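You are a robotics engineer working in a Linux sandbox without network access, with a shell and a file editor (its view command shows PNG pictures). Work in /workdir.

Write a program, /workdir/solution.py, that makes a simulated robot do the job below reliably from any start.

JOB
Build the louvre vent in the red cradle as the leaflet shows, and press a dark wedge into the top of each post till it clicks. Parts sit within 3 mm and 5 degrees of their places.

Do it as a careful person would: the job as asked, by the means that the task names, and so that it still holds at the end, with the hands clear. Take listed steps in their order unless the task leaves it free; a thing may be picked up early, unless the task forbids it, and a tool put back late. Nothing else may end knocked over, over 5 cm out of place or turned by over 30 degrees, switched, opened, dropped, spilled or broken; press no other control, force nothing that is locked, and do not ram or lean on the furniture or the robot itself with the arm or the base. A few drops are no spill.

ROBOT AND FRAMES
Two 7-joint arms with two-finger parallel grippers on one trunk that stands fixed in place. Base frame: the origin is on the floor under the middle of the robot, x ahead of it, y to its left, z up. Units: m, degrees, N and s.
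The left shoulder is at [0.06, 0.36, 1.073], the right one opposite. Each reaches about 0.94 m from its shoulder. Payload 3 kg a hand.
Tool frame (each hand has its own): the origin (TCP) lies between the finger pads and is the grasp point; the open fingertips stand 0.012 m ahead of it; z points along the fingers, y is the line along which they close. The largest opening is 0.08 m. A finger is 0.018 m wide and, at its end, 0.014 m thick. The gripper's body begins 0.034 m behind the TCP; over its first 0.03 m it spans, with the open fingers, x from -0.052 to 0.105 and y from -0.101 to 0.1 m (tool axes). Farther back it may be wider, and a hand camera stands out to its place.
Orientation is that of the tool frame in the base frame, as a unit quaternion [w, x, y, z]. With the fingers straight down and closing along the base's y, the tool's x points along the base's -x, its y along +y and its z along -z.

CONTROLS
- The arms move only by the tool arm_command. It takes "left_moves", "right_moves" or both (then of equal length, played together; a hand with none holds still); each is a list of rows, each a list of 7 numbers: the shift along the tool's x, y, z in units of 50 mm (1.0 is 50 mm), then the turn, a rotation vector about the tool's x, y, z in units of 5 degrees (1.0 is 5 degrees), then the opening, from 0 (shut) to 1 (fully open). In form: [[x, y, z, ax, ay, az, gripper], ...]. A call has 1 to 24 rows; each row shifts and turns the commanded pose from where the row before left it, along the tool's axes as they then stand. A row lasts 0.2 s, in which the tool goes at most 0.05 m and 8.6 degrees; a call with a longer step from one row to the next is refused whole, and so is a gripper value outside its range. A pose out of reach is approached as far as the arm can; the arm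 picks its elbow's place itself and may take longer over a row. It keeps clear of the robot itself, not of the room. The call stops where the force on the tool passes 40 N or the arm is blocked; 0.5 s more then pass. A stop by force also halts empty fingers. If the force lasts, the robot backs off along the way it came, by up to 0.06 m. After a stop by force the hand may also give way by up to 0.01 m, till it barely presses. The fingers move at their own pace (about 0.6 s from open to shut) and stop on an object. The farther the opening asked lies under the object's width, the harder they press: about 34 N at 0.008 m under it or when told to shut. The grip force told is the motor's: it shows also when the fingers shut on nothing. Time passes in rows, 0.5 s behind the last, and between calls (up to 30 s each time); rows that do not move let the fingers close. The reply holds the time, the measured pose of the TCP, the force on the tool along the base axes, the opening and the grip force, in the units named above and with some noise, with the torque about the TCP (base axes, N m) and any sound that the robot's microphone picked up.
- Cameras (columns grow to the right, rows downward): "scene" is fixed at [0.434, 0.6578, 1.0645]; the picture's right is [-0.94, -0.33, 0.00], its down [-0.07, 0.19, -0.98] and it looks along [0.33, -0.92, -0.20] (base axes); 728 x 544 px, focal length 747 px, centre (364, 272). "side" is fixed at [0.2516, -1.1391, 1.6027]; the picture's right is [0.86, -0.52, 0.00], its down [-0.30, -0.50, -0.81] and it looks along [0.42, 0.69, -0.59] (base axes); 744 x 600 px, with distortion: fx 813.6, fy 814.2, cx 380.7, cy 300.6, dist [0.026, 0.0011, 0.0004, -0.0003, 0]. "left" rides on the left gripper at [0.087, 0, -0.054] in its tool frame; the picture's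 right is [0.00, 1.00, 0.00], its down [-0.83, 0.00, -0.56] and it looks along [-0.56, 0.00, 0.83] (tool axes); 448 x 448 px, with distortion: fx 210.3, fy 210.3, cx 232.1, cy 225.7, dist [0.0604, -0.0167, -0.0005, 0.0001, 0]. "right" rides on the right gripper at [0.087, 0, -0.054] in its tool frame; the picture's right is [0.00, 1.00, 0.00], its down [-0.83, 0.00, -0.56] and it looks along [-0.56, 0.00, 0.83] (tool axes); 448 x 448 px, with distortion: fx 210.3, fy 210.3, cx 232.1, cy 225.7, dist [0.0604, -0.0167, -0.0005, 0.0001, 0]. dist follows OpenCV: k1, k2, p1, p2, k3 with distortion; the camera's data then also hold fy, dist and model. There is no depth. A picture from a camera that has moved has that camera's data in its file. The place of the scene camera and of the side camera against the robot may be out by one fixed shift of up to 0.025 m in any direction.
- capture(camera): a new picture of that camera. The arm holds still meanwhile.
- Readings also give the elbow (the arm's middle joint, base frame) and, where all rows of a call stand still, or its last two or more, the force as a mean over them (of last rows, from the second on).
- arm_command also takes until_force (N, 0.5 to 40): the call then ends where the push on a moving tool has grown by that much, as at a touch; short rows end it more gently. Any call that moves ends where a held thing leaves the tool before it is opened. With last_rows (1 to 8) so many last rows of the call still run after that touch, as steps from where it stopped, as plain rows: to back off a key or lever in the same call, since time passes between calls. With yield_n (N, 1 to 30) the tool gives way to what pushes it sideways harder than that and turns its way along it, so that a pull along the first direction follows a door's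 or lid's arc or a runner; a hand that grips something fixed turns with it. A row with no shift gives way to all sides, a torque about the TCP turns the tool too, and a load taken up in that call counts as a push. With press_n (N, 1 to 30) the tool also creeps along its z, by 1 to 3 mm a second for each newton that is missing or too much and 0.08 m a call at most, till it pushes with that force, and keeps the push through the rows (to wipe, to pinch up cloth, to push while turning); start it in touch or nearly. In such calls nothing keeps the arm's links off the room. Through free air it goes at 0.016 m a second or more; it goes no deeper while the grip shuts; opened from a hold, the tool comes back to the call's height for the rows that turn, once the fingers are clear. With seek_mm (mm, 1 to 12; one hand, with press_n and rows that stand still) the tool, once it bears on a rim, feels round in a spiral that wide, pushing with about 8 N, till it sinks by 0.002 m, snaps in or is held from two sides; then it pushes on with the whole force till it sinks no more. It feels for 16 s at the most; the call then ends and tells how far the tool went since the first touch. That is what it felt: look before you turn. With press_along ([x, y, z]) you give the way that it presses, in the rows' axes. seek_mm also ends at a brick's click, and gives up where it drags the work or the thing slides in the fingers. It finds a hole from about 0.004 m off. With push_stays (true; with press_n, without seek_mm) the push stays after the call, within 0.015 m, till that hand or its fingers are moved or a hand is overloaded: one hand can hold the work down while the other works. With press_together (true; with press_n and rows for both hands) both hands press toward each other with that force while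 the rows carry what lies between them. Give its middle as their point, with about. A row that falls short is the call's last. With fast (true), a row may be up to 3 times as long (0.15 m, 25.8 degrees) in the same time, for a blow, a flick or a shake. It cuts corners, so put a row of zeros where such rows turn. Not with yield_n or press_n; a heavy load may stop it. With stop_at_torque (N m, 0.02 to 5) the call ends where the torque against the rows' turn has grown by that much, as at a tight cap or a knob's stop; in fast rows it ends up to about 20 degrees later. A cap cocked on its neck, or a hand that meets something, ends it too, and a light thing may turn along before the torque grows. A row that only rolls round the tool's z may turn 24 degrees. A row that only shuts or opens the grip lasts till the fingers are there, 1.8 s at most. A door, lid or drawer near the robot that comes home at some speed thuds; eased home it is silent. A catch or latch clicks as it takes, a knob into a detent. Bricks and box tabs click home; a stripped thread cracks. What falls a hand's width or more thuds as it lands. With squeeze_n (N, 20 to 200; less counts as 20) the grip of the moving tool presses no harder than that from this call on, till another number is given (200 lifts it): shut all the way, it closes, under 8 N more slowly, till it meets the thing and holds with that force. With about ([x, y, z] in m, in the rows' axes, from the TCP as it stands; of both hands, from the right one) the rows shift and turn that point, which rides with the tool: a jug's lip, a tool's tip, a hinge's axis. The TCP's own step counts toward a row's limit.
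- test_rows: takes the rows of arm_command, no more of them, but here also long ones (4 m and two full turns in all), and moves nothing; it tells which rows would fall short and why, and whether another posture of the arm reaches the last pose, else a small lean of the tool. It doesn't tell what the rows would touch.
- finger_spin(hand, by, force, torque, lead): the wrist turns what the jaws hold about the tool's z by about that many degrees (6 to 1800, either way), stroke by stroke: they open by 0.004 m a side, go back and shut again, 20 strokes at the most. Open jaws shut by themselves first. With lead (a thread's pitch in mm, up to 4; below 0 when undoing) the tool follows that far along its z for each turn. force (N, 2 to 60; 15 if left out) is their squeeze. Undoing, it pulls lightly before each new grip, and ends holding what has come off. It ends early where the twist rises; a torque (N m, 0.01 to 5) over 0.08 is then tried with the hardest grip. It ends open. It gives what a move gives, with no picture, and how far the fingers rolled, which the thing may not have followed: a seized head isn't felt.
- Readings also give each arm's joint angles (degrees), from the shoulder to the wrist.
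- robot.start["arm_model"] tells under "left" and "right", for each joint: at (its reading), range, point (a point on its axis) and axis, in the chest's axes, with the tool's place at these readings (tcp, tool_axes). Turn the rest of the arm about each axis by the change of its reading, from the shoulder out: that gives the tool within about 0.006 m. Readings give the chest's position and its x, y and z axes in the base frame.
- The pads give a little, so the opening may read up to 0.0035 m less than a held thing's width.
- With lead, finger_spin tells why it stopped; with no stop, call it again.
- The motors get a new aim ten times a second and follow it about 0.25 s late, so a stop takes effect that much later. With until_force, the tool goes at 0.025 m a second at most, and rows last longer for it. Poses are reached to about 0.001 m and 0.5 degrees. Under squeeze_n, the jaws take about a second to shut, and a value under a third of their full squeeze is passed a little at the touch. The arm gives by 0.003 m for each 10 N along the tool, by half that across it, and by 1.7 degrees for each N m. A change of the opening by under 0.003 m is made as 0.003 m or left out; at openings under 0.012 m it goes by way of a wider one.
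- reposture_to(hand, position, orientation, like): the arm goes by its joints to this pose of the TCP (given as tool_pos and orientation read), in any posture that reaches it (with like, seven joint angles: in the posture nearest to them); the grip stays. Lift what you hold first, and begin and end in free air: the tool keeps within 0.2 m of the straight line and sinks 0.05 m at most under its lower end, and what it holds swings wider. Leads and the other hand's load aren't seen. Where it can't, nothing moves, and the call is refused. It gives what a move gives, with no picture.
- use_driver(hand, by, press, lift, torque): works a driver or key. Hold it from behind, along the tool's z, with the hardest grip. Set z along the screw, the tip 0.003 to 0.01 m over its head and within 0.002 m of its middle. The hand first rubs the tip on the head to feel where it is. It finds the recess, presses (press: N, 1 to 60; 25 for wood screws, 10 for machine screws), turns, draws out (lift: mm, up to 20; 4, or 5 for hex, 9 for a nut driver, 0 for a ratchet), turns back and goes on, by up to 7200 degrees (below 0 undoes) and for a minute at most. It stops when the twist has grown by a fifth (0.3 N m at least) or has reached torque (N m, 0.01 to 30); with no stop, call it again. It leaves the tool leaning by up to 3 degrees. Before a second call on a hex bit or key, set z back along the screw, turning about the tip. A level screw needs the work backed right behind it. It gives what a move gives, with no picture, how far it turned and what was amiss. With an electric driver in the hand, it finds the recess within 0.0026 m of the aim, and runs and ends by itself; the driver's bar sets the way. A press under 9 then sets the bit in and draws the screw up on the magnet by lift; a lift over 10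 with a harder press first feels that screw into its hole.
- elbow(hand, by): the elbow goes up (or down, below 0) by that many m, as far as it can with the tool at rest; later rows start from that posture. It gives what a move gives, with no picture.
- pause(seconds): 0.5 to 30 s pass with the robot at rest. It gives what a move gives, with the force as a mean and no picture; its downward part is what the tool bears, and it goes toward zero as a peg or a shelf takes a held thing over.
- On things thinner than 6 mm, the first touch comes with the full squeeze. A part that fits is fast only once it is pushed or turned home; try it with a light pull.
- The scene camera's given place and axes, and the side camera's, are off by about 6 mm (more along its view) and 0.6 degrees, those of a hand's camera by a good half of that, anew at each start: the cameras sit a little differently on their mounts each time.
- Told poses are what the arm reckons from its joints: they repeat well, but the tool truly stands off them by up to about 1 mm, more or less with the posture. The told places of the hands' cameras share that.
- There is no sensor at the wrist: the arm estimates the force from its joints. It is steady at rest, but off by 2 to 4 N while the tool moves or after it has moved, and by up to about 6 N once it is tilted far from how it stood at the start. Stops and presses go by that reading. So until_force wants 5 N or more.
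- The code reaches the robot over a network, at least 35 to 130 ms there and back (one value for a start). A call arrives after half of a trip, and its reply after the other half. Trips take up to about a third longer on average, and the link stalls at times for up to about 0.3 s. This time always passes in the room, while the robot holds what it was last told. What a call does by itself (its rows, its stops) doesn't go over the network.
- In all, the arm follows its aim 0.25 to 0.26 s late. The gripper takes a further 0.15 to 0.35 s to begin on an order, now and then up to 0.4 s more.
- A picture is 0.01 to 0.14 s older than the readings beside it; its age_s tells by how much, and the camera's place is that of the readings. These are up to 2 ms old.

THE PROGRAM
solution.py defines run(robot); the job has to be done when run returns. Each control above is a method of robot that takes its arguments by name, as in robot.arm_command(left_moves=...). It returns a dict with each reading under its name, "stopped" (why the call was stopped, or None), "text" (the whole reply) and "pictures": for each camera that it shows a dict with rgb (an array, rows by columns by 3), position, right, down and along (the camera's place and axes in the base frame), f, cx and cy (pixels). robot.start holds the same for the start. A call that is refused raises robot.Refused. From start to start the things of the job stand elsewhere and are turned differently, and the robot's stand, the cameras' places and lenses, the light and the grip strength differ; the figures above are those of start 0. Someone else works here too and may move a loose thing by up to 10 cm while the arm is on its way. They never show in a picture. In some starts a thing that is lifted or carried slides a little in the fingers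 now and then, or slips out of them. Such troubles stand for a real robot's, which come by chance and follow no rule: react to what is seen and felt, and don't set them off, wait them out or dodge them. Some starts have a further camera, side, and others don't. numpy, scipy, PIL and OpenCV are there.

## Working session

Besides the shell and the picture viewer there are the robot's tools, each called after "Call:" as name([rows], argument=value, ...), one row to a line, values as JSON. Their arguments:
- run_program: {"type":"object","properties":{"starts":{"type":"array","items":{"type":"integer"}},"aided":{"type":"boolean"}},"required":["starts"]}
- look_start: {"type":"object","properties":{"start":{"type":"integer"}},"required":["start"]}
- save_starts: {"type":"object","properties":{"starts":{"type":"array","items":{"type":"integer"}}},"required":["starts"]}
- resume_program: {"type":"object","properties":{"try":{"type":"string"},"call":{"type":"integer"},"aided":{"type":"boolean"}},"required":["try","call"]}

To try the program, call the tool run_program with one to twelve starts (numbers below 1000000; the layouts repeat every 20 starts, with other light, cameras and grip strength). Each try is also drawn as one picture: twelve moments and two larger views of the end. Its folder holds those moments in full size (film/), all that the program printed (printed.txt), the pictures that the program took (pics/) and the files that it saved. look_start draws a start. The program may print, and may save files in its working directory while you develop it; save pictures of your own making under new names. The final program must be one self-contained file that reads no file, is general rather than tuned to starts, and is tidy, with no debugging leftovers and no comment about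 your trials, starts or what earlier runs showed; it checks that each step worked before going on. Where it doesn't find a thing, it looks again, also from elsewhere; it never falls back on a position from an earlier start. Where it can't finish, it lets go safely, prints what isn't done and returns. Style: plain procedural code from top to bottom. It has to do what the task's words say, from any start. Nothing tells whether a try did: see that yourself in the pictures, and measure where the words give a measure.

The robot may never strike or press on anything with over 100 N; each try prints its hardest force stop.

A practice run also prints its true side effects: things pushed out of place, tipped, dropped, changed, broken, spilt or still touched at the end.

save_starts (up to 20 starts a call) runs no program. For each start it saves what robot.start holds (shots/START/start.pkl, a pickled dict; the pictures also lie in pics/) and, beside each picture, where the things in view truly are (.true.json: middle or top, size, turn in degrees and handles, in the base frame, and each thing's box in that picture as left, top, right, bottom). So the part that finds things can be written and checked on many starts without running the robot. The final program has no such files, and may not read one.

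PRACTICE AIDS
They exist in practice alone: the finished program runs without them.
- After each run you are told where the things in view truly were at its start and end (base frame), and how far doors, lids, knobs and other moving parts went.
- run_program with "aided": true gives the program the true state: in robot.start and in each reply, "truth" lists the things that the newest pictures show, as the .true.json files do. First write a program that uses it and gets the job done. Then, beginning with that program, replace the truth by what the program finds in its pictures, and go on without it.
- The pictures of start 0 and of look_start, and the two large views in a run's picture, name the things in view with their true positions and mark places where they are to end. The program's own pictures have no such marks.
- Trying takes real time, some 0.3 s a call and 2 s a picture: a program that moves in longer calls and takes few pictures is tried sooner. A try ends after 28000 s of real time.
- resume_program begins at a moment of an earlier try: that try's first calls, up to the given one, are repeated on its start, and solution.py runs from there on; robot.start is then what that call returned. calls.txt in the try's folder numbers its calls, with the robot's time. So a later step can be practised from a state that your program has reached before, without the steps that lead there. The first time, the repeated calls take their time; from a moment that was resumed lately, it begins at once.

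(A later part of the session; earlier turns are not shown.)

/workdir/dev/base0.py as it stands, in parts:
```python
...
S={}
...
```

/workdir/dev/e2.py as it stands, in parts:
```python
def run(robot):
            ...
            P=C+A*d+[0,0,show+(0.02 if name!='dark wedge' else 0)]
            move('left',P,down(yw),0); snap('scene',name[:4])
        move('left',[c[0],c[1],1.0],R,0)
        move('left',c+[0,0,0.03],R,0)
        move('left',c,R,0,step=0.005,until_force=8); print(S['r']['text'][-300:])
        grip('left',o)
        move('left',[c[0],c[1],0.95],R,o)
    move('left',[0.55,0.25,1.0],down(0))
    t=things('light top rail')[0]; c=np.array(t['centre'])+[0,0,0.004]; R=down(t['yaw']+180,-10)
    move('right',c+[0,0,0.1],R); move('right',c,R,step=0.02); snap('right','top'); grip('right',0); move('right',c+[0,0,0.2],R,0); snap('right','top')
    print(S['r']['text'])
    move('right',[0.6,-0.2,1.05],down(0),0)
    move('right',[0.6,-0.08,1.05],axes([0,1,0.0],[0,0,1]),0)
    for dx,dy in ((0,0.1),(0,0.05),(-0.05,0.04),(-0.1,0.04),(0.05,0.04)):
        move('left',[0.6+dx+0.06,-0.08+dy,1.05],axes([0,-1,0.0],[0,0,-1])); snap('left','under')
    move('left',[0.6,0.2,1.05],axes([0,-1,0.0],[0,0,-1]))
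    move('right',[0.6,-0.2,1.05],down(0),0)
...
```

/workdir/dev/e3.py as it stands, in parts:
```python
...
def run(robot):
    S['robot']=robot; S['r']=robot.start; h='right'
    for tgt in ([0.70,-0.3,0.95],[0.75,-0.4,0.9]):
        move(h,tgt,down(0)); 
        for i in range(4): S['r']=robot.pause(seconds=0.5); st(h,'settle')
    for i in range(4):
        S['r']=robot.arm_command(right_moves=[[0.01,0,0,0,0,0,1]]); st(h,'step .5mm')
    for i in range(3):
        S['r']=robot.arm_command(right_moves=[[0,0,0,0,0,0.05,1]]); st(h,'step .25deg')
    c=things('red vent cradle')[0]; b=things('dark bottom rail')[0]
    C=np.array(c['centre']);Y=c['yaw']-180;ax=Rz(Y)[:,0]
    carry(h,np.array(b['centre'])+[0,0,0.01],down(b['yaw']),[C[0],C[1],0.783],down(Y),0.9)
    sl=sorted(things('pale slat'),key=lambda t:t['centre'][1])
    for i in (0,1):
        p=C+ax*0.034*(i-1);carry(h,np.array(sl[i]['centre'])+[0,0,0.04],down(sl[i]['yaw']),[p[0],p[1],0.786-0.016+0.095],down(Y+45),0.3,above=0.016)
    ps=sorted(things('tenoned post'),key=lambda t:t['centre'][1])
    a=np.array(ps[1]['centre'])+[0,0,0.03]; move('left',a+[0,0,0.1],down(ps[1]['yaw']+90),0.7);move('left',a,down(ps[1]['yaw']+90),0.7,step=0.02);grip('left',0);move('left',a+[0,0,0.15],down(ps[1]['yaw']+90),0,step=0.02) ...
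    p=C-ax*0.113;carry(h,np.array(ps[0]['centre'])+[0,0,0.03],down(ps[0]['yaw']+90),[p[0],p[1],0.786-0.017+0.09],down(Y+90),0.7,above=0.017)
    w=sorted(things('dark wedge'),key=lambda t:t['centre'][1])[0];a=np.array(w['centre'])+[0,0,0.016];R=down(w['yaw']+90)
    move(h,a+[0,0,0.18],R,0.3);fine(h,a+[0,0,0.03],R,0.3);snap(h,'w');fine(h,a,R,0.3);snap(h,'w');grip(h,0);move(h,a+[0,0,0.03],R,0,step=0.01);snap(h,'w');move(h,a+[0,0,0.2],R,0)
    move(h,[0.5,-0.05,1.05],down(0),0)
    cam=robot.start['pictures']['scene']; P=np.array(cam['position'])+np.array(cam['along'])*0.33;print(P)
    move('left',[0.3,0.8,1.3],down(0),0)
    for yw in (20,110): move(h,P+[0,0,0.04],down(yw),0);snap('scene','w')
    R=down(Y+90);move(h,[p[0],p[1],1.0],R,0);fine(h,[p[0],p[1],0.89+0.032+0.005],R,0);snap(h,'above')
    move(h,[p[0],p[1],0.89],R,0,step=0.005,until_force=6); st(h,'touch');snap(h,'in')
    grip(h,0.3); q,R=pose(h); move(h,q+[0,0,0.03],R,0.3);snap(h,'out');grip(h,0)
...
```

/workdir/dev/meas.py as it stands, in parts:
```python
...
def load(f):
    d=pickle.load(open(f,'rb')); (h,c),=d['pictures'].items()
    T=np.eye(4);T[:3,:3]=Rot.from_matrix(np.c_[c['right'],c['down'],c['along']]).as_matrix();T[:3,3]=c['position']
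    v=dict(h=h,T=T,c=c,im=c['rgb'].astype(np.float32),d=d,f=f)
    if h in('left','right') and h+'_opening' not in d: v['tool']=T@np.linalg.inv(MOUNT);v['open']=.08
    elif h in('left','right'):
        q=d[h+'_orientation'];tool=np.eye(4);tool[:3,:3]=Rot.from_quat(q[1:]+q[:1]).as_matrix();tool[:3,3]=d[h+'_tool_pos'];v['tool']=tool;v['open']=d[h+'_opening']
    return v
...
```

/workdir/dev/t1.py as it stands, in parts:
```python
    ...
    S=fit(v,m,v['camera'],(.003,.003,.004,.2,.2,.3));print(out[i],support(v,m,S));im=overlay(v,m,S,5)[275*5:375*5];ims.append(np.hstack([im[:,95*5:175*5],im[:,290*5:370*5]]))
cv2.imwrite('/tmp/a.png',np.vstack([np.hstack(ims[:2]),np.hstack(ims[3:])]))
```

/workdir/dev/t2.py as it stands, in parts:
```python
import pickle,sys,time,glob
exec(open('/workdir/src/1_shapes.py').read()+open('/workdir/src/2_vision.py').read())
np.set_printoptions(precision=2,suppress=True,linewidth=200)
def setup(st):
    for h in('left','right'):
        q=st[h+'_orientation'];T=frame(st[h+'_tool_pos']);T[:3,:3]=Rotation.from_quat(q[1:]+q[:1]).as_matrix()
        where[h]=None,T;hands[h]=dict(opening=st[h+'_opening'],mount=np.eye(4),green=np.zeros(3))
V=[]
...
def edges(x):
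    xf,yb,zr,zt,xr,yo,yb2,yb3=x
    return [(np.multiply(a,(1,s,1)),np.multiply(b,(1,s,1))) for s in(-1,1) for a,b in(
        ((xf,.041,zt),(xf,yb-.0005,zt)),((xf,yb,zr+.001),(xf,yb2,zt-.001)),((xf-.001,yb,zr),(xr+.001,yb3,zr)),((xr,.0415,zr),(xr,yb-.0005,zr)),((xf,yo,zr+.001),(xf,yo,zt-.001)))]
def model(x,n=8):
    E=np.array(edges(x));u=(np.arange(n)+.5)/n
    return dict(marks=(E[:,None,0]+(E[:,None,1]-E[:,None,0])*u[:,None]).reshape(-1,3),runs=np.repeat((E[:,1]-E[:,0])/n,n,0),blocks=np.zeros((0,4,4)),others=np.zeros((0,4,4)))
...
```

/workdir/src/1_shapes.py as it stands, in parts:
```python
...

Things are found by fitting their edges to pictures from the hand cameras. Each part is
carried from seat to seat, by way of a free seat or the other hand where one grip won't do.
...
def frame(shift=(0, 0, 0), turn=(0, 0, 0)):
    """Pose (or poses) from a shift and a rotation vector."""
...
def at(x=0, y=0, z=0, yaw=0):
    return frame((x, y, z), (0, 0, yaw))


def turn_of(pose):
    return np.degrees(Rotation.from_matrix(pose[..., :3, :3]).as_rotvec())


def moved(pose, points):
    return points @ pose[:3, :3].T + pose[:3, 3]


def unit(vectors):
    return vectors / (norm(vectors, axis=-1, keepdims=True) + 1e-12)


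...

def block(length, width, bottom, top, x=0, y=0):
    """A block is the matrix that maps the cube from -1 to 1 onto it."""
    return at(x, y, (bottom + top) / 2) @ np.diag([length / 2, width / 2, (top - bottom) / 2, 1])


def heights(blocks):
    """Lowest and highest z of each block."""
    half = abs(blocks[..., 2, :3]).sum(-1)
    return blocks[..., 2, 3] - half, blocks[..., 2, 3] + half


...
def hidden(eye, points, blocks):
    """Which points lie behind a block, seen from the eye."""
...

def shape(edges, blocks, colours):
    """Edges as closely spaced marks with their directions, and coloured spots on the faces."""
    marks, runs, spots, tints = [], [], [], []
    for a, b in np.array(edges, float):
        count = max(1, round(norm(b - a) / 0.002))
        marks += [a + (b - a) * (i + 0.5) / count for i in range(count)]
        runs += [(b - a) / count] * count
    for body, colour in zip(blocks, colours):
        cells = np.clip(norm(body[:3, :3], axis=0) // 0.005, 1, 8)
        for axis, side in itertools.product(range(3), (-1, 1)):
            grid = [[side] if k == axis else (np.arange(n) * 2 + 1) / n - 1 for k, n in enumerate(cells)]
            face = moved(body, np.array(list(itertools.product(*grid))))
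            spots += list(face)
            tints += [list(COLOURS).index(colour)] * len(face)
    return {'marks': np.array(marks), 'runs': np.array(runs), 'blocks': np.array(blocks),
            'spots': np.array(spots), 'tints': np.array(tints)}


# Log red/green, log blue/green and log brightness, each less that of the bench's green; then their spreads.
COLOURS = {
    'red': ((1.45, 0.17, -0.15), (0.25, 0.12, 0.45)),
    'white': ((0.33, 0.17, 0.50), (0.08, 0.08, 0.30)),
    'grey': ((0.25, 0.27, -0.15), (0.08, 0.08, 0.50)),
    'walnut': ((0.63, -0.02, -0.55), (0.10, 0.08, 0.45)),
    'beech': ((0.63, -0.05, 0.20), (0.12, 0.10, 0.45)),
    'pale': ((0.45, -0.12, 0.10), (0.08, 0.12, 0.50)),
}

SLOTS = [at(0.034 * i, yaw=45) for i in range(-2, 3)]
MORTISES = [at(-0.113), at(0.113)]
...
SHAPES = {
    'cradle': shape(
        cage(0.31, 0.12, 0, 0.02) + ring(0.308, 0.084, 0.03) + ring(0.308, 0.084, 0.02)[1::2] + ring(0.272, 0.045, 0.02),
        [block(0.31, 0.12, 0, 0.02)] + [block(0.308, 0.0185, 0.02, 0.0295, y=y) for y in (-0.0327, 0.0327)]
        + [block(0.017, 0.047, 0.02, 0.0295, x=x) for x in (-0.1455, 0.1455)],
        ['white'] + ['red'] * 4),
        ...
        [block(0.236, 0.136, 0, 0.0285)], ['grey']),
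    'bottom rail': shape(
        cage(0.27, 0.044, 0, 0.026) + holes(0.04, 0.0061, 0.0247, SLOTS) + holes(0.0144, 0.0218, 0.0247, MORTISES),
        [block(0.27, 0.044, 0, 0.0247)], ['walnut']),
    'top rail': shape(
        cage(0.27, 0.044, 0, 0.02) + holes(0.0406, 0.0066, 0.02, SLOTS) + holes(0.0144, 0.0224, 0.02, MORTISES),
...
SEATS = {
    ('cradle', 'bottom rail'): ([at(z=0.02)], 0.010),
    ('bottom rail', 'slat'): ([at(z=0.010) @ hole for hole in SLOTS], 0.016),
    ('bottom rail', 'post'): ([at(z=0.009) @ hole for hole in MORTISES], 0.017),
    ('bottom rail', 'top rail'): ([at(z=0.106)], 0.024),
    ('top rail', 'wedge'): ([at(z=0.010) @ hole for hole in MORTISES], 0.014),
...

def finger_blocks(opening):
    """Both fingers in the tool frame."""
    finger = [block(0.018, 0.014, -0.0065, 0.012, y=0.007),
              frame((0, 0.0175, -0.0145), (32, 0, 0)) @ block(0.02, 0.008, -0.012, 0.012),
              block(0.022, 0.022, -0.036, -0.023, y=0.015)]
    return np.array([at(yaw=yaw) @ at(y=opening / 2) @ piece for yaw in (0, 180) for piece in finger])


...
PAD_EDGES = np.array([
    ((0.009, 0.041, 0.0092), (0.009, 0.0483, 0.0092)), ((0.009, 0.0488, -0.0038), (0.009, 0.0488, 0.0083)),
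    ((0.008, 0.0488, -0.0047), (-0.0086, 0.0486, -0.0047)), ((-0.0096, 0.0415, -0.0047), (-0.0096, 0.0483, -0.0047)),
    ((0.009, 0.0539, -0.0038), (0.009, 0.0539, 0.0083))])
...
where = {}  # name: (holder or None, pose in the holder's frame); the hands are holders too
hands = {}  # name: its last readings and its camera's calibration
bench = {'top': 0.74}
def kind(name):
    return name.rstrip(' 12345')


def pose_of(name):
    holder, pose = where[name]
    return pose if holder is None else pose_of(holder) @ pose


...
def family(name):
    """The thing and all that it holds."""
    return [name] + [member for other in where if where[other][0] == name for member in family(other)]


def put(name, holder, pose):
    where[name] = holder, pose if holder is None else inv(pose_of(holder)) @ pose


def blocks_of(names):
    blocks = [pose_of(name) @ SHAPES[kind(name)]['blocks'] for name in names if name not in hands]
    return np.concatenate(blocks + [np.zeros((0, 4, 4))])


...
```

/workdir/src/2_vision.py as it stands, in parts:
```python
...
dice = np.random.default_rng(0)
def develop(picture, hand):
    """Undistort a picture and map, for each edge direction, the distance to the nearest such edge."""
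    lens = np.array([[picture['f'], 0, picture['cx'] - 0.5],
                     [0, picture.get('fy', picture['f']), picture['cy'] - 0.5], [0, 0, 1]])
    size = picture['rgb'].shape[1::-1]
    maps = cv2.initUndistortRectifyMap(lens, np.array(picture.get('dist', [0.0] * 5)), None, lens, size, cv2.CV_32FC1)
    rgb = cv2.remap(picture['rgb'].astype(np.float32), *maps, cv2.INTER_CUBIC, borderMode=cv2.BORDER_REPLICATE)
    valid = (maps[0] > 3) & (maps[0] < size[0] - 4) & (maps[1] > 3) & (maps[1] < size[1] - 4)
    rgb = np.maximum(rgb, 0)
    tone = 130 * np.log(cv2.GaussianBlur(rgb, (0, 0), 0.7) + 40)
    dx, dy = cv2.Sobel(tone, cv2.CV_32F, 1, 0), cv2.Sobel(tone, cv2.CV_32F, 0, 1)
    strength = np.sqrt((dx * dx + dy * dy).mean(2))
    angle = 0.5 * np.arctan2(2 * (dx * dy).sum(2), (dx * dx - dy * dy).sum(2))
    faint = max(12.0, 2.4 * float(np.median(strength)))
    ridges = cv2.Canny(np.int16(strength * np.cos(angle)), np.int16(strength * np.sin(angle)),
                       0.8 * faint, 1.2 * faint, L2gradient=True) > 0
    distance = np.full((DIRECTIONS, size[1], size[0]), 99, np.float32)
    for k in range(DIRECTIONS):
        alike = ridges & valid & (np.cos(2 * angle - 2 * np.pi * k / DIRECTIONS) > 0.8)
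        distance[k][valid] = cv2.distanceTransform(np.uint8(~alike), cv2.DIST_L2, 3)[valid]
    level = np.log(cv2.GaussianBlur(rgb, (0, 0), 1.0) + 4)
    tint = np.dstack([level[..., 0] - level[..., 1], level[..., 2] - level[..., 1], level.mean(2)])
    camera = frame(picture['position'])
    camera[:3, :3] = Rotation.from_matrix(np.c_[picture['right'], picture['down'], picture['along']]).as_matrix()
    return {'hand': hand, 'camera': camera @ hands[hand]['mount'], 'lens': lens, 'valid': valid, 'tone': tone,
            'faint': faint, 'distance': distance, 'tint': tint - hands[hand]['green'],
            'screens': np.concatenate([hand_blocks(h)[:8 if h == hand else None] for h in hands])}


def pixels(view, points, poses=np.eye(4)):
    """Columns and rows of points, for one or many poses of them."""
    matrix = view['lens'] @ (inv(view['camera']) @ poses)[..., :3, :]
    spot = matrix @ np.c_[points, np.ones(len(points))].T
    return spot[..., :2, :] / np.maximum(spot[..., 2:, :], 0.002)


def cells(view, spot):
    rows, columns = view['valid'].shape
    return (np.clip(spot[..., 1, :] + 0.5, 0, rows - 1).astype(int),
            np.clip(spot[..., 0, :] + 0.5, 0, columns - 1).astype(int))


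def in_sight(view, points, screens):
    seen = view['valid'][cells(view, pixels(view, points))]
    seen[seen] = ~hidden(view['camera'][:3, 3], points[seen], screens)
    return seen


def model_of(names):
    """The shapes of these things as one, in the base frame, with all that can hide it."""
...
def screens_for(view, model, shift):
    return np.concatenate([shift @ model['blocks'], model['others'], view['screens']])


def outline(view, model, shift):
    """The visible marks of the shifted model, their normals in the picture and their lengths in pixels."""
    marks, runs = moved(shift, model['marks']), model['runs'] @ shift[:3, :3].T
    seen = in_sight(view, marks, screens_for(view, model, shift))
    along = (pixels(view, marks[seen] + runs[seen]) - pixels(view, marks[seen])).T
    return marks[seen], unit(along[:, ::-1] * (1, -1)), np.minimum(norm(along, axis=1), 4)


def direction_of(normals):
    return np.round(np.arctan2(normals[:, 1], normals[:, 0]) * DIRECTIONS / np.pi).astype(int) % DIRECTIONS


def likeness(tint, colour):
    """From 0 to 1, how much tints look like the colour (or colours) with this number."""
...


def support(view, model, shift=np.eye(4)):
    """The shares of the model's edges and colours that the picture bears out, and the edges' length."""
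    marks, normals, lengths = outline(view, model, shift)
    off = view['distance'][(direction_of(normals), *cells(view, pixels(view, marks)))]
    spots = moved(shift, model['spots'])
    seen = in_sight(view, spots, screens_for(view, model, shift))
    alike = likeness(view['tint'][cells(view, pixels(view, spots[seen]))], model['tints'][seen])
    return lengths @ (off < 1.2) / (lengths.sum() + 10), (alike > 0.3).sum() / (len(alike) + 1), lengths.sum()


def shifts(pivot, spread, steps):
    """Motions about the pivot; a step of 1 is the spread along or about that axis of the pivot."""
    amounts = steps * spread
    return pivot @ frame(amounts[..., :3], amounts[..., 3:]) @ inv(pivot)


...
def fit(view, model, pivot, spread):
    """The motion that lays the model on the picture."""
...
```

```bash
cd /workdir; python3 - <<'E'
p='src/2_vision.py';s=open(p).read()
s+='''

def calibrate(view):
    """Correct the camera's place on the hand by the open fingers, and learn how it shows the bench's green."""
    hand, tool, nothing = view['hand'], pose_of(view['hand']), np.zeros((0, 4, 4))
    marks, runs = marks_of(np.concatenate([PAD_EDGES, PAD_EDGES * (1, -1, 1)]))
    pads = {'marks': moved(tool, marks), 'runs': runs @ tool[:3, :3].T, 'blocks': nothing, 'others': nothing}
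    bare = dict(view, screens=nothing)
    fits = [fit(bare, pads, view['camera'], (0.003, 0.003, 0.005, 0.2, 0.2, 0.3)) for _ in range(3)]
    share, shift = max(((edge_support(bare, pads, shift)[0], shift) for shift in fits), key=lambda pair: pair[0])
    if share < 0.7:
        return False
    tints = view['tint'][view['valid']]
    redness = tints[:, 0] + tints[:, 1]
    green = np.median(tints[redness < np.percentile(redness, 20)], axis=0)
    hands[hand]['mount'] = hands[hand]['mount'] @ inv(view['camera']) @ inv(shift) @ view['camera']
    hands[hand]['green'] = hands[hand]['green'] + green
    view['camera'], view['tint'] = inv(shift) @ view['camera'], view['tint'] - green
    return True
'''
a=s.index('def support(');b=s.index('def shifts(')
s=s[:a]+'''def edge_support(view, model, shift):
    """The share of the model's visible edges that the picture bears out, and their length in pixels."""
    marks, normals, lengths = outline(view, model, shift)
    off = view['distance'][(direction_of(normals), *cells(view, pixels(view, marks)))]
    return lengths @ (off < 1.2) / (lengths.sum() + 10), lengths.sum()


def colour_support(view, model, shift):
    spots = moved(shift, model['spots'])
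    seen = in_sight(view, spots, screens_for(view, model, shift))
    alike = likeness(view['tint'][cells(view, pixels(view, spots[seen]))], model['tints'][seen])
    return (alike > 0.3).sum() / (len(alike) + 1)


'''+s[b:]
open(p,'w').write(s)
p='src/1_shapes.py';s=open(p).read()
a=s.index('def shape(');b=s.index('    for body, colour in zip')
s=s[:a]+'''def marks_of(edges):
    """Closely spaced marks on the edges, and the run of edge that each stands for."""
    marks, runs = [], []
    for a, b in np.array(edges, float):
        count = max(1, round(norm(b - a) / 0.002))
        marks += [a + (b - a) * (i + 0.5) / count for i in range(count)]
        runs += [(b - a) / count] * count
    return np.array(marks), np.array(runs)


def shape(edges, blocks, colours):
    """Marks on the edges, blocks for the bulk, and coloured spots on the blocks' faces."""
    marks, runs = marks_of(edges)
    spots, tints = [], []
'''+s[b:]
s=s.replace("""    return {'marks': np.array(marks), 'runs': np.array(runs), 'blocks': np.array(blocks),
            'spots': np.array(spots), 'tints': np.array(tints)}""","""    return {'marks': marks, 'runs': runs, 'blocks': np.array(blocks), 'spots': np.array(spots), 'tints': np.array(tints)}""")
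open(p,'w').write(s)
E
cat > dev/off.py <<'E'
"""offline helpers"""
import pickle,sys,time,glob,json
for _f in sorted(glob.glob('/workdir/src/[1-9]_*.py')): exec(compile(open(_f).read(),_f,'exec'))
np.set_printoptions(precision=2,suppress=True,linewidth=200)
def setup(st):
    where.clear()
    for h in('left','right'):
        q=st[h+'_orientation'];T=frame(st[h+'_tool_pos']);T[:3,:3]=Rotation.from_quat(q[1:]+q[:1]).as_matrix()
        where[h]=None,T;hands[h]=dict(opening=st[h+'_opening'],mount=np.eye(4),green=np.zeros(3),shoulder=np.array([.06,.36 if h=='left' else -.36,1.073]))
NAMES={'red vent cradle':'cradle','dark bottom rail':'bottom rail','light top rail':'top rail','pale slat':'slat','tenoned post':'post','dark wedge':'wedge','slat rack':'rack'}
def truth_of(s):
    T={}
    for k in(s%20,s%20+100):
        for f in glob.glob(f'/workdir/shots/{k}/pics/*.true.json'):
            for t in json.load(open(f))['things']: T[(t['name'],tuple(np.round(t['centre'],2)))]=t
    out=[]
    for t in T.values():
        if not any(t['name']==u['name'] and norm(np.subtract(t['centre'],u['centre']))<.015 for u in out): out.append(t)
    return out
def world_from(things,flip=0):
    lying=[]
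    for t in things:
        k=NAMES.get(t['name']) or ('leaflet' if 'leaflet' in t['name'] else None)
        if k in('cradle','rack','bottom rail','top rail'): where[k]=None,at(*t['centre'][:2],t['centre'][2]-t['size'][2]/2,t['yaw'])
        if k=='leaflet': where[k]=None,at(*t['centre'][:2],.74,t['yaw'])@at(y=-.0965)
        if k=='post' and t['tilt']>20: lying.append(t)
    for k in('slat','post','wedge'):
        for i,seat in enumerate(SEATS['rack',k][0]):
            P=pose_of('rack')@seat
            if k!='post' or any(t['name']=='tenoned post' and t['tilt']<20 and norm(P[:2,3]-t['centre'][:2])<.02 for t in things): where[f'{k} {i+1}']='rack',seat
    return lying
def overlay(v,names,sc=2):
    im=np.uint8(np.clip(np.exp(v['tone']/130)-40,0,255))[...,::-1];im=cv2.resize(im,None,fx=sc,fy=sc,interpolation=cv2.INTER_CUBIC)
    names=[n for n in names if n not in hands]
    if names:
        marks,n,l=outline(v,model_of(names),np.eye(4));ok=v['distance'][(direction_of(n),*cells(v,pixels(v,marks)))]<1.2
        for p,o in zip(pixels(v,marks).T,ok): cv2.circle(im,tuple(np.round((p+.5)*sc-.5).astype(int)),0 if sc<3 else 1,(0,255,255) if o else (255,0,255),-1)
    return im
E
cat > dev/t3.py <<'E'
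exec(open('/workdir/dev/off.py').read())
from collections import defaultdict
C=defaultdict(list);ims=[];G=[]
for s in list(range(20))+list(range(100,120)):
    st=pickle.load(open(f'/workdir/shots/{s}/start.pkl','rb'));setup(st);world_from(truth_of(s))
    for h in hands:
        v=develop(st['pictures'][h],h);ok=calibrate(v);G.append(hands[h]['green'])
        if not ok: print('nocal',s,h);continue
        for n in('cradle','rack','bottom rail','top rail','leaflet'):
            if n not in where: continue
            m=model_of(family(n))
            if edge_support(v,m,np.eye(4))[1]<250: continue
            P=pose_of(n);S=fit(v,m,P,(.004,.004,.003,5 if 'rail' in n else .3,1,1));where[n]=None,S@P
            m=model_of(family(n));e,l=edge_support(v,m,np.eye(4));D=inv(P)@S@P
            C['e '+n].append([e,l,colour_support(v,m,np.eye(4)),*D[:3,3]*1e3,*turn_of(D)])
            for c in family(n):
                m=model_of([c]);seen=in_sight(v,m['spots'],screens_for(v,m,np.eye(4)));t=v['tint'][cells(v,pixels(v,m['spots'][seen]))]
                for k in set(m['tints'][seen]):
                    C['c '+kind(c)+' '+list(COLOURS)[k]]+=list(t[m['tints'][seen]==k])
        if s in(0,3,104): ims.append(overlay(v,where)[200:800])
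for k in sorted(C):
    a=np.array(C[k]);print(k,len(a));print('   ',np.percentile(a,10,axis=0),np.percentile(a,50,axis=0),np.percentile(a,90,axis=0))
print(np.percentile(G,[0,10,50,90,100],axis=0))
cv2.imwrite('/tmp/a.png',np.vstack([np.hstack(ims[i:i+2]) for i in(0,4)]))
E
time python3 dev/t3.py
```

```text
c bottom rail walnut 1977
    [ 0.35 -0.09 -1.01] [ 0.45 -0.02 -0.42] [ 0.49  0.04 -0.15]
c cradle red 3129
    [ 0.64  0.07 -0.71] [ 1.01  0.1  -0.13] [1.14 0.13 0.02]
c cradle white 4044
    [ 0.08  0.05 -0.44] [0.25 0.13 0.08] [0.49 0.15 0.53]
c leaflet white 287
    [ 0.2   0.04 -0.06] [0.26 0.09 0.35] [0.48 0.11 0.62]
c post beech 4880
    [ 0.42 -0.1  -0.5 ] [ 0.51 -0.08 -0.31] [ 0.56  0.01 -0.13]
c rack grey 4363
    [ 0.16  0.12 -0.66] [ 0.2   0.16 -0.33] [0.25 0.18 0.11]
c slat pale 9627
    [ 0.28 -0.11 -0.53] [ 0.37 -0.08 -0.15] [0.41 0.02 0.15]
c top rail beech 2048
    [ 0.43 -0.08 -0.62] [ 0.48 -0.03  0.2 ] [ 0.54 -0.    0.33]
c wedge walnut 546
    [ 0.33 -0.04 -1.08] [ 0.4   0.04 -0.44] [ 0.49  0.09 -0.14]
e bottom rail 39
    [  0.86 449.04   0.42  -1.53  -2.27  -1.69  -4.52  -0.29  -0.35] [  0.9  662.22   0.6    0.63  -0.3   -0.43  -1.01   0.02   0.07] [  0.93 838.69   0.69   2.75   1.85   1.16   0.91   0.4    0.45]
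e cradle 78
    [  0.78 513.75   0.47  -2.98  -2.78  -2.18  -0.13  -0.36  -0.27] [  0.85 980.48   0.54   0.19  -0.2   -0.53   0.03  -0.02   0.03] [   0.91 1285.95    0.61    2.64    2.94    1.65    0.18    0.35    0.32]
e leaflet 5
    [  0.92 283.22   0.65  -2.29   0.79  -0.2   -0.08  -0.5   -0.33] [  0.96 311.88   0.7   -0.65   1.64   2.96  -0.05  -0.42  -0.26] [  0.96 360.37   0.77   0.98   3.41   3.69  -0.04  -0.04   0.1 ]
e rack 80
    [  0.68 526.63   0.74  -1.61  -2.41  -1.08  -0.09  -0.26  -0.4 ] [   0.78 1303.66    0.82   -0.02    0.29   -0.01    0.01    0.1    -0.02] [   0.85 1948.41    0.87    1.56    2.64    1.85    0.12    0.49    0.23]
e top rail 40
    [  0.88 518.37   0.75  -1.64  -2.04  -1.96  -2.98  -0.39  -0.33] [  0.9  686.55   0.83   0.58  -0.24  -0.47  -0.89  -0.09  -0.04] [  0.93 814.9    0.93   2.44   2.46   1.4    3.03   0.42   0.4 ]
[[-0.33 -0.23  4.55]
 [-0.28 -0.17  4.7 ]
 [-0.25 -0.14  4.81]
 [-0.21 -0.11  4.9 ]
 [ 0.11 -0.08  5.07]]
real	0m23.605s
user	0m23.762s
sys	0m0.276s
```

View /tmp/a.png

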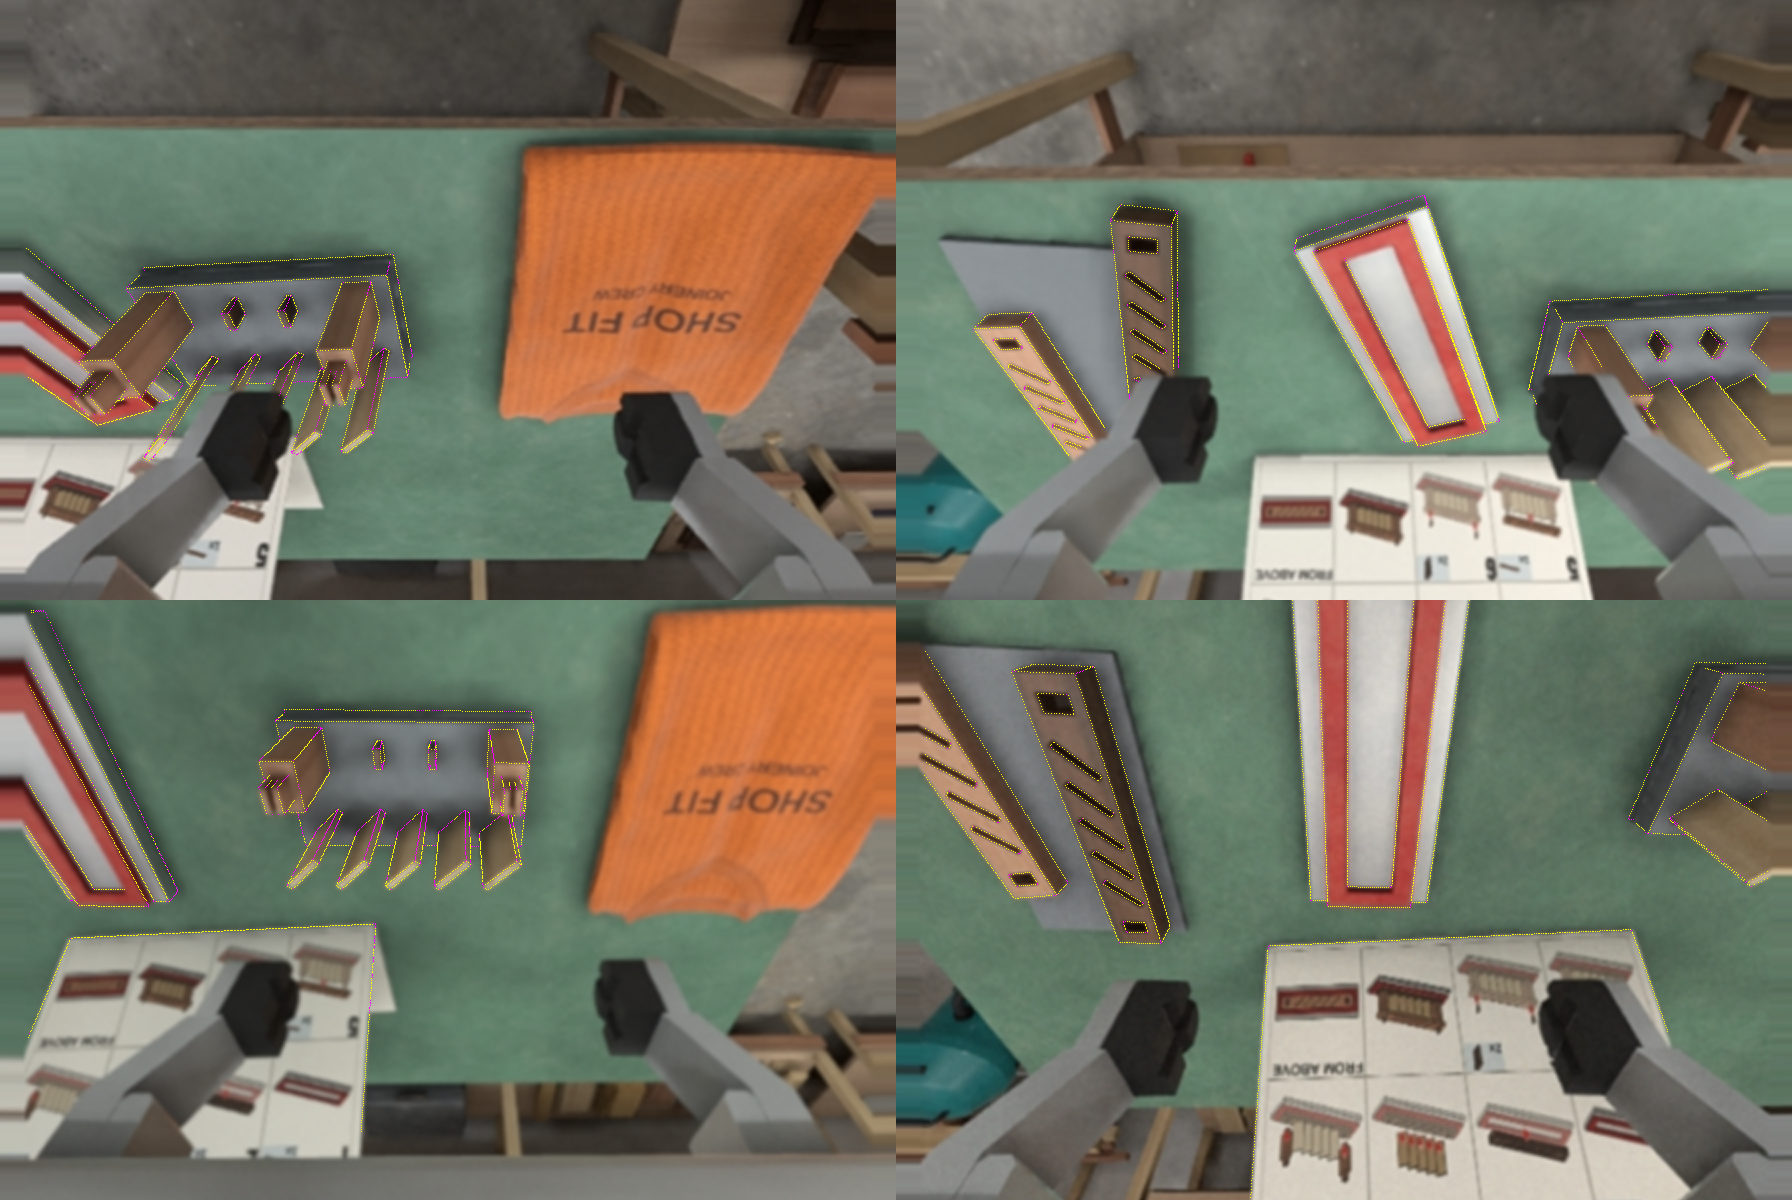

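```bash
cd /workdir; python3 - <<'E'
p='src/1_shapes.py';s=open(p).read()
a=s.index('COLOURS = {');b=s.index('SLOTS = [')
s=s[:a]+'''COLOURS = {
    'red': ((1.00, 0.10, -0.20), (0.16, 0.07, 0.40)),
    'white': ((0.24, 0.12, 0.25), (0.06, 0.05, 0.40)),
    'grey': ((0.20, 0.16, -0.30), (0.05, 0.04, 0.40)),
    'walnut': ((0.44, -0.01, -0.60), (0.07, 0.06, 0.30)),
    'beech': ((0.50, -0.05, 0.00), (0.06, 0.05, 0.35)),
    'pale': ((0.36, -0.08, -0.10), (0.05, 0.05, 0.40)),
}

'''+s[b:]
s=s.replace('''

def finger_blocks(''','''
# The ways in which a part can lie loose; all else stands as it is drawn.
RESTS = {'post': [(0, 90, 0), (90, 0, 0)], 'slat': [(90, 0, 0)], 'wedge': [(0, 90, 0)]}


def finger_blocks(''')
s=s.replace('''def blocks_of(''','''def middle_of(name):
    """The thing's own axes, set in the middle of its bulk."""
    return pose_of(name) @ frame(SHAPES[kind(name)]['marks'].mean(0))


def blocks_of(''')
open(p,'w').write(s)
p='src/2_vision.py';s=open(p).read()
s=s.replace("redness = tints[:, 0] + tints[:, 1]","redness = np.maximum(tints[:, 0], tints[:, 1] - 0.1)")
s+='''

def guesses(view, name, rest):
    """A few likely poses of a thing that rests on the bench in this way, from its colours and upper edges."""
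    where[name] = None, frame(turn=rest)
    where[name] = None, at(z=bench['top'] - heights(blocks_of([name]))[0].min()) @ pose_of(name)
    model, sky, eye = model_of(family(name)), np.array([0.01, 0.02, 50.0]), view['camera'][:3, 3]
    spots = dice.choice(np.nonzero(~hidden(sky, model['spots'] - (0, 0, 0.0001), model['blocks'] @ np.diag([1.03] * 3 + [1]))
                                   | ~hidden(sky, model['spots'] - (0, 0, 0.003), model['blocks']) < -1)[0], 60)
'''
s=s[:s.index('\n\ndef guesses')]
s+='''

def guesses(view, name, rest):
    """A few likely poses of a thing that rests on the bench in this way, from its colours and upper edges."""
    where[name] = None, frame(turn=rest)
    where[name] = None, at(z=bench['top'] - heights(blocks_of([name]))[0].min()) @ pose_of(name)
    model, sky, eye = model_of(family(name)), np.array([0, 0, 50.0]), view['camera'][:3, 3]

    def uppermost(points, count):
        return dice.choice(np.nonzero(~hidden(sky, points, model['blocks']) & hidden(
            sky, points - (0, 0, 0.002), model['blocks'] @ np.diag([1.05, 1.05, 1.05, 1])))[0], count)

    some, few = uppermost(model['spots'], 50), uppermost(model['marks'], 70)
    spots, tints, marks, runs = model['spots'][some], model['tints'][some], model['marks'][few], model['runs'][few]
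    alike = np.array([likeness(view['tint'], colour) * view['valid'] for colour in range(len(COLOURS))])
    colour = np.bincount(tints).argmax()
    seeds = dice.choice(alike[0].size, 40000, p=unit(alike[colour].ravel() + 1e-9) ** 2)
    rows, columns = np.unravel_index(seeds, alike[0].shape)
    rays = np.c_[columns, rows, np.ones(len(seeds))] @ (view['camera'][:3, :3] @ inv(view['lens'])).T
    anchors = spots[dice.choice(np.nonzero(tints == colour)[0], len(seeds))]
    points = eye + rays * (anchors[:, 2:] - eye[2]) / np.minimum(rays[:, 2:], -1e-3)
    keep = np.nonzero((points[:, 0] > 0.45) & (points[:, 0] < 1.2) & (abs(points[:, 1]) < 0.9))[0][:12000]
    keep = keep[~hidden(eye, points[keep], np.concatenate([model['others'], view['screens']]))]
    poses = frame(points[keep], dice.uniform(-180, 180, (len(keep), 1)) * (0, 0, 1)) @ frame(-anchors[keep])
    if not len(poses):
        return []
    size = norm(marks[:, :2], axis=1).max()
    for reach in (4.0, 2.5, 1.5):
        spot = pixels(view, marks, poses)
        along = pixels(view, marks + runs, poses) - spot
        normals = np.stack([along[:, 1], -along[:, 0]], -1)
        off = view['distance'][(direction_of(normals), *cells(view, spot))]
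        score = (1 / (1 + (off / reach) ** 2)).mean(1) * alike[(tints, *cells(view, pixels(view, spots, poses)))].mean(1)
        good, order = [], np.argsort(-score)
        while len(order) and len(good) < reach ** 2 * 4:
            good.append(poses[order[0]])
            order = order[norm(poses[order, :2] @ (size, 0, 0, 1) - good[-1][:2] @ (size, 0, 0, 1), axis=1)
                          + norm(poses[order, :2, 3] - good[-1][:2, 3], axis=1) > 0.3 * size]
        nudge = dice.normal(size=(60, 3)) * reach * 0.0012
        nudge[0] = 0
        poses = (np.array(good)[:, None] @ frame(nudge * (1, 1, 0), nudge * (0, 0, 60 / size))).reshape(-1, 4, 4)
    return [pose @ pose_of(name) for pose in good]


def merit(view, name):
    """How well the picture bears out a thing and all it holds: near 1 is sure, under 0.5 is doubtful."""
    model = model_of(family(name))
    share, length = edge_support(view, model, np.eye(4))
    return share * min(1, 0.4 + colour_support(view, model, np.eye(4))) * length / (length + 10)


def settle(view, name, pivot, spread):
    """Fit a thing and all it holds to the picture; tell the merit of the fit."""
    put(name, where[name][0], fit(view, model_of(family(name)), pivot, spread) @ pose_of(name))
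    return merit(view, name)


def discover(view, name):
    """The best fit of a thing anywhere on the bench: its merit and its pose."""
    best = 0, np.eye(4)
    level = kind(name) in ('cradle', 'rack', 'leaflet')
    for rest in RESTS.get(kind(name), [(0, 0, 0)]):
        for pose in guesses(view, name, rest):
            where[name] = None, pose
            if level:
                spread = (0.005, 0.005, 0.003, 0.3, 0.3, 2)
                pivot = middle_of(name)
            else:
                spread = (0.004, 0.004, 0.015, 6, 6, 4)
                pivot = aimed(middle_of(name)[:3, 3], middle_of(name)[:3, 3] - view['camera'][:3, 3])
            worth = settle(view, name, pivot, spread)
            if worth > best[0]:
                best = worth, pose_of(name)
    return best
'''
s=s.replace("np.arctan2(normals[:, 1], normals[:, 0])","np.arctan2(normals[..., 1], normals[..., 0])")
open(p,'w').write(s)
p='src/1_shapes.py';s=open(p).read()
s=s.replace('''def block(length''','''def aimed(point, direction):
    """A pose at the point with its z along the direction."""
    pose = frame(point)
    pose[:3, :3] = Rotation.align_vectors([direction], [(0, 0, 1)])[0].as_matrix()
    return pose


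def block(length''')
open(p,'w').write(s)
E
cat > dev/t4.py <<'E'
exec(open('/workdir/dev/off.py').read())
ims=[]
for s in map(int,sys.argv[1:]):
    st=pickle.load(open(f'/workdir/shots/{s}/start.pkl','rb'));setup(st);lying=world_from(truth_of(s));true={n:pose_of(n) for n in where};setup(st)
    V={h:develop(st['pictures'][h],h) for h in hands}
    for v in V.values(): calibrate(v)
    line='%d '%s;t=time.time()
    for n in('cradle','leaflet','rack','top rail','bottom rail'):
        if n=='rack':
            where[n]=None,np.eye(4)
            for i,seat in enumerate(SEATS['rack','slat'][0]): where[f'slat {i+1}']='rack',seat
        r=[discover(v,n) for v in V.values()];q,P=max(r,key=lambda x:x[0]);where[n]=None,P
        D=inv(true.get(n,P))@P;line+='%s %.2f/%.2f %3.0fmm %4.0f | '%(n[:4],r[0][0],r[1][0],norm(D[:3,3])*1e3,turn_of(D)[2]%(360 if n in('rack','leaflet') else 180))
    for i,seat in enumerate(SEATS['rack','post'][0]):
        n=f'post {i+1}';where[n]='rack',seat;q=max(merit(v,n) for v in V.values());line+='%s%.2f '%('+' if n in true else '-',q)
        if n not in true: del where[n]
    for i in range(len(lying)+1):
        n=f'post {i+3}';r=[discover(v,n) for v in V.values()];q,P=max(r,key=lambda x:x[0]);where[n]=None,P
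        line+='L%.2f %.0fmm '%(q,min([norm(moved(P,np.array([0,0,.0605]))-t_['centre']) for t_ in lying]+[9])*1e3)
    print(line,'%.1fs'%(time.time()-t));ims.append(np.hstack([overlay(v,where,1)[100:400] for v in V.values()]))
cv2.imwrite('/tmp/a.png',np.vstack([np.hstack(ims[i:i+2]) for i in range(0,min(len(ims)-1,8),2)]))
E
time python3 dev/t4.py 3 5 8 10 12 13 15 17 18 0 1 2 4 6 7 9 11 14 16 19
```

```text
3 crad 0.25/0.79   2mm    0 | leaf 0.48/0.72   0mm    0 | rack 0.59/0.24   3mm    0 | top  0.27/0.86   3mm    0 | bott 0.24/0.88   6mm    0 | -0.07 +0.72 L0.70 4mm L0.48 3mm  9.4s
5 crad 0.72/0.76   1mm    1 | leaf 0.27/0.56   0mm  360 | rack 0.69/0.82   4mm  360 | top  0.25/0.89   7mm    1 | bott 0.20/0.82   8mm    1 | +0.29 -0.07 L0.75 4mm L0.75 6mm  9.2s
8 crad 0.43/0.87   3mm  180 | leaf 0.31/0.91   0mm  360 | rack 0.60/0.79   5mm  360 | top  0.48/0.74  11mm  176 | bott 0.49/0.82  12mm  180 | -0.12 +0.71 L0.73 3mm L0.73 5mm  9.0s
10 crad 0.39/0.80   1mm    0 | leaf 0.44/0.91   0mm  360 | rack 0.69/0.24   2mm    0 | top  0.27/0.90   2mm  180 | bott 0.15/0.92   2mm    0 | -0.03 +0.75 L0.77 8mm L0.45 983mm  8.9s
12 crad 0.35/0.87   3mm  180 | leaf 0.26/0.82   0mm  360 | rack 0.75/0.80   4mm    2 | top  0.26/0.89   5mm    1 | bott 0.33/0.88   4mm  180 | -0.04 -0.01 L0.84 8mm L0.84 8mm L0.76 8mm  10.8s
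13 crad 0.39/0.91   2mm  180 | leaf 0.39/0.75   0mm    0 | rack 0.72/0.48   2mm  360 | top  0.38/0.88   7mm    0 | bott 0.59/0.83   6mm    0 | -0.04 +0.76 L0.90 3mm L0.90 2mm  9.1s
15 crad 0.86/0.90   2mm    0 | leaf 0.32/0.49   0mm    0 | rack 0.65/0.46   5mm    0 | top  0.27/0.88   4mm    0 | bott 0.20/0.88   5mm    0 | -0.03 +0.60 L0.66 15mm L0.58 956mm  9.5s
17 crad 0.32/0.38 441mm  151 | leaf 0.35/0.58   0mm    0 | rack 0.63/0.75   2mm  360 | top  0.31/0.89   3mm  180 | bott 0.34/0.89   6mm    0 | -0.03 +0.69 L0.82 8mm L0.81 6mm  9.8s
18 crad 0.84/0.82   6mm  179 | leaf 0.34/0.67   0mm    0 | rack 0.69/0.23   2mm  360 | top  0.35/0.88   4mm  180 | bott 0.33/0.87   6mm    2 | -0.02 +0.70 L0.61 10mm L0.53 935mm  9.5s
0 crad 0.26/0.89   3mm  180 | leaf 0.30/0.91   0mm  360 | rack 0.63/0.74   4mm  359 | top  0.39/0.90   9mm    0 | bott 0.62/0.88   5mm  179 | +0.51 +0.68 L0.56 9000mm  7.3s
1 crad 0.29/0.82   2mm    0 | leaf 0.51/0.76   0mm  360 | rack 0.59/0.75   1mm  360 | top  0.34/0.89   6mm    1 | bott 0.40/0.91   2mm    0 | +0.70 +0.74 L0.48 9000mm  7.0s
2 crad 0.06/0.87   2mm    0 | leaf 0.22/0.66   0mm  360 | rack 0.14/0.68   3mm  360 | top  0.34/0.93   7mm    1 | bott 0.32/0.89   2mm    1 | +0.14 +0.69 L0.60 9000mm  6.1s
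4 crad 0.36/0.88   2mm    0 | leaf 0.36/0.92   6mm    1 | rack 0.60/0.74   3mm    0 | top  0.55/0.89   5mm    1 | bott 0.54/0.89   7mm    1 | +0.53 +0.71 L0.54 9000mm  6.8s
6 crad 0.78/0.93   5mm    0 | leaf 0.59/0.79   0mm  360 | rack 0.56/0.79   2mm    0 | top  0.30/0.92   4mm    0 | bott 0.36/0.92   4mm    0 | +0.66 +0.76 L0.45 9000mm  6.9s
7 crad 0.39/0.91   8mm  180 | leaf 0.50/0.76   0mm    0 | rack 0.66/0.16   1mm    0 | top  0.30/0.89   5mm    0 | bott 0.33/0.89   6mm  180 | +0.72 +0.76 L0.44 9000mm  6.6s
9 crad 0.47/0.90   2mm    0 | leaf 0.45/0.79   0mm    0 | rack 0.67/0.33   3mm  360 | top  0.61/0.90   3mm  180 | bott 0.61/0.91   4mm    0 | +0.68 +0.68 L0.51 9000mm  6.4s
11 crad 0.85/0.87   3mm    0 | leaf 0.47/0.92   5mm  360 | rack 0.69/0.12   1mm    0 | top  0.28/0.91   3mm    0 | bott 0.20/0.91   3mm    0 | +0.75 +0.72 L0.50 9000mm  6.7s
14 crad 0.40/0.76   5mm  180 | leaf 0.30/0.77   0mm    0 | rack 0.63/0.24   3mm    0 | top  0.30/0.85   4mm  180 | bott 0.32/0.85   4mm    0 | +0.74 +0.80 L0.64 9000mm  6.3s
16 crad 0.39/0.82   3mm    0 | leaf 0.33/0.91   0mm  360 | rack 0.67/0.73   3mm  359 | top  0.39/0.89   3mm  180 | bott 0.46/0.89   9mm    0 | +0.59 +0.69 L0.42 9000mm  6.5s
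19 crad 0.44/0.84   3mm  180 | leaf 0.47/0.34   0mm  360 | rack 0.66/0.19   1mm    0 | top  0.40/0.88   3mm    1 | bott 0.58/0.88   4mm    1 | +0.72 +0.72 L0.49 9000mm  6.6s
real	2m44.053s
user	2m42.355s
sys	0m1.943s
```

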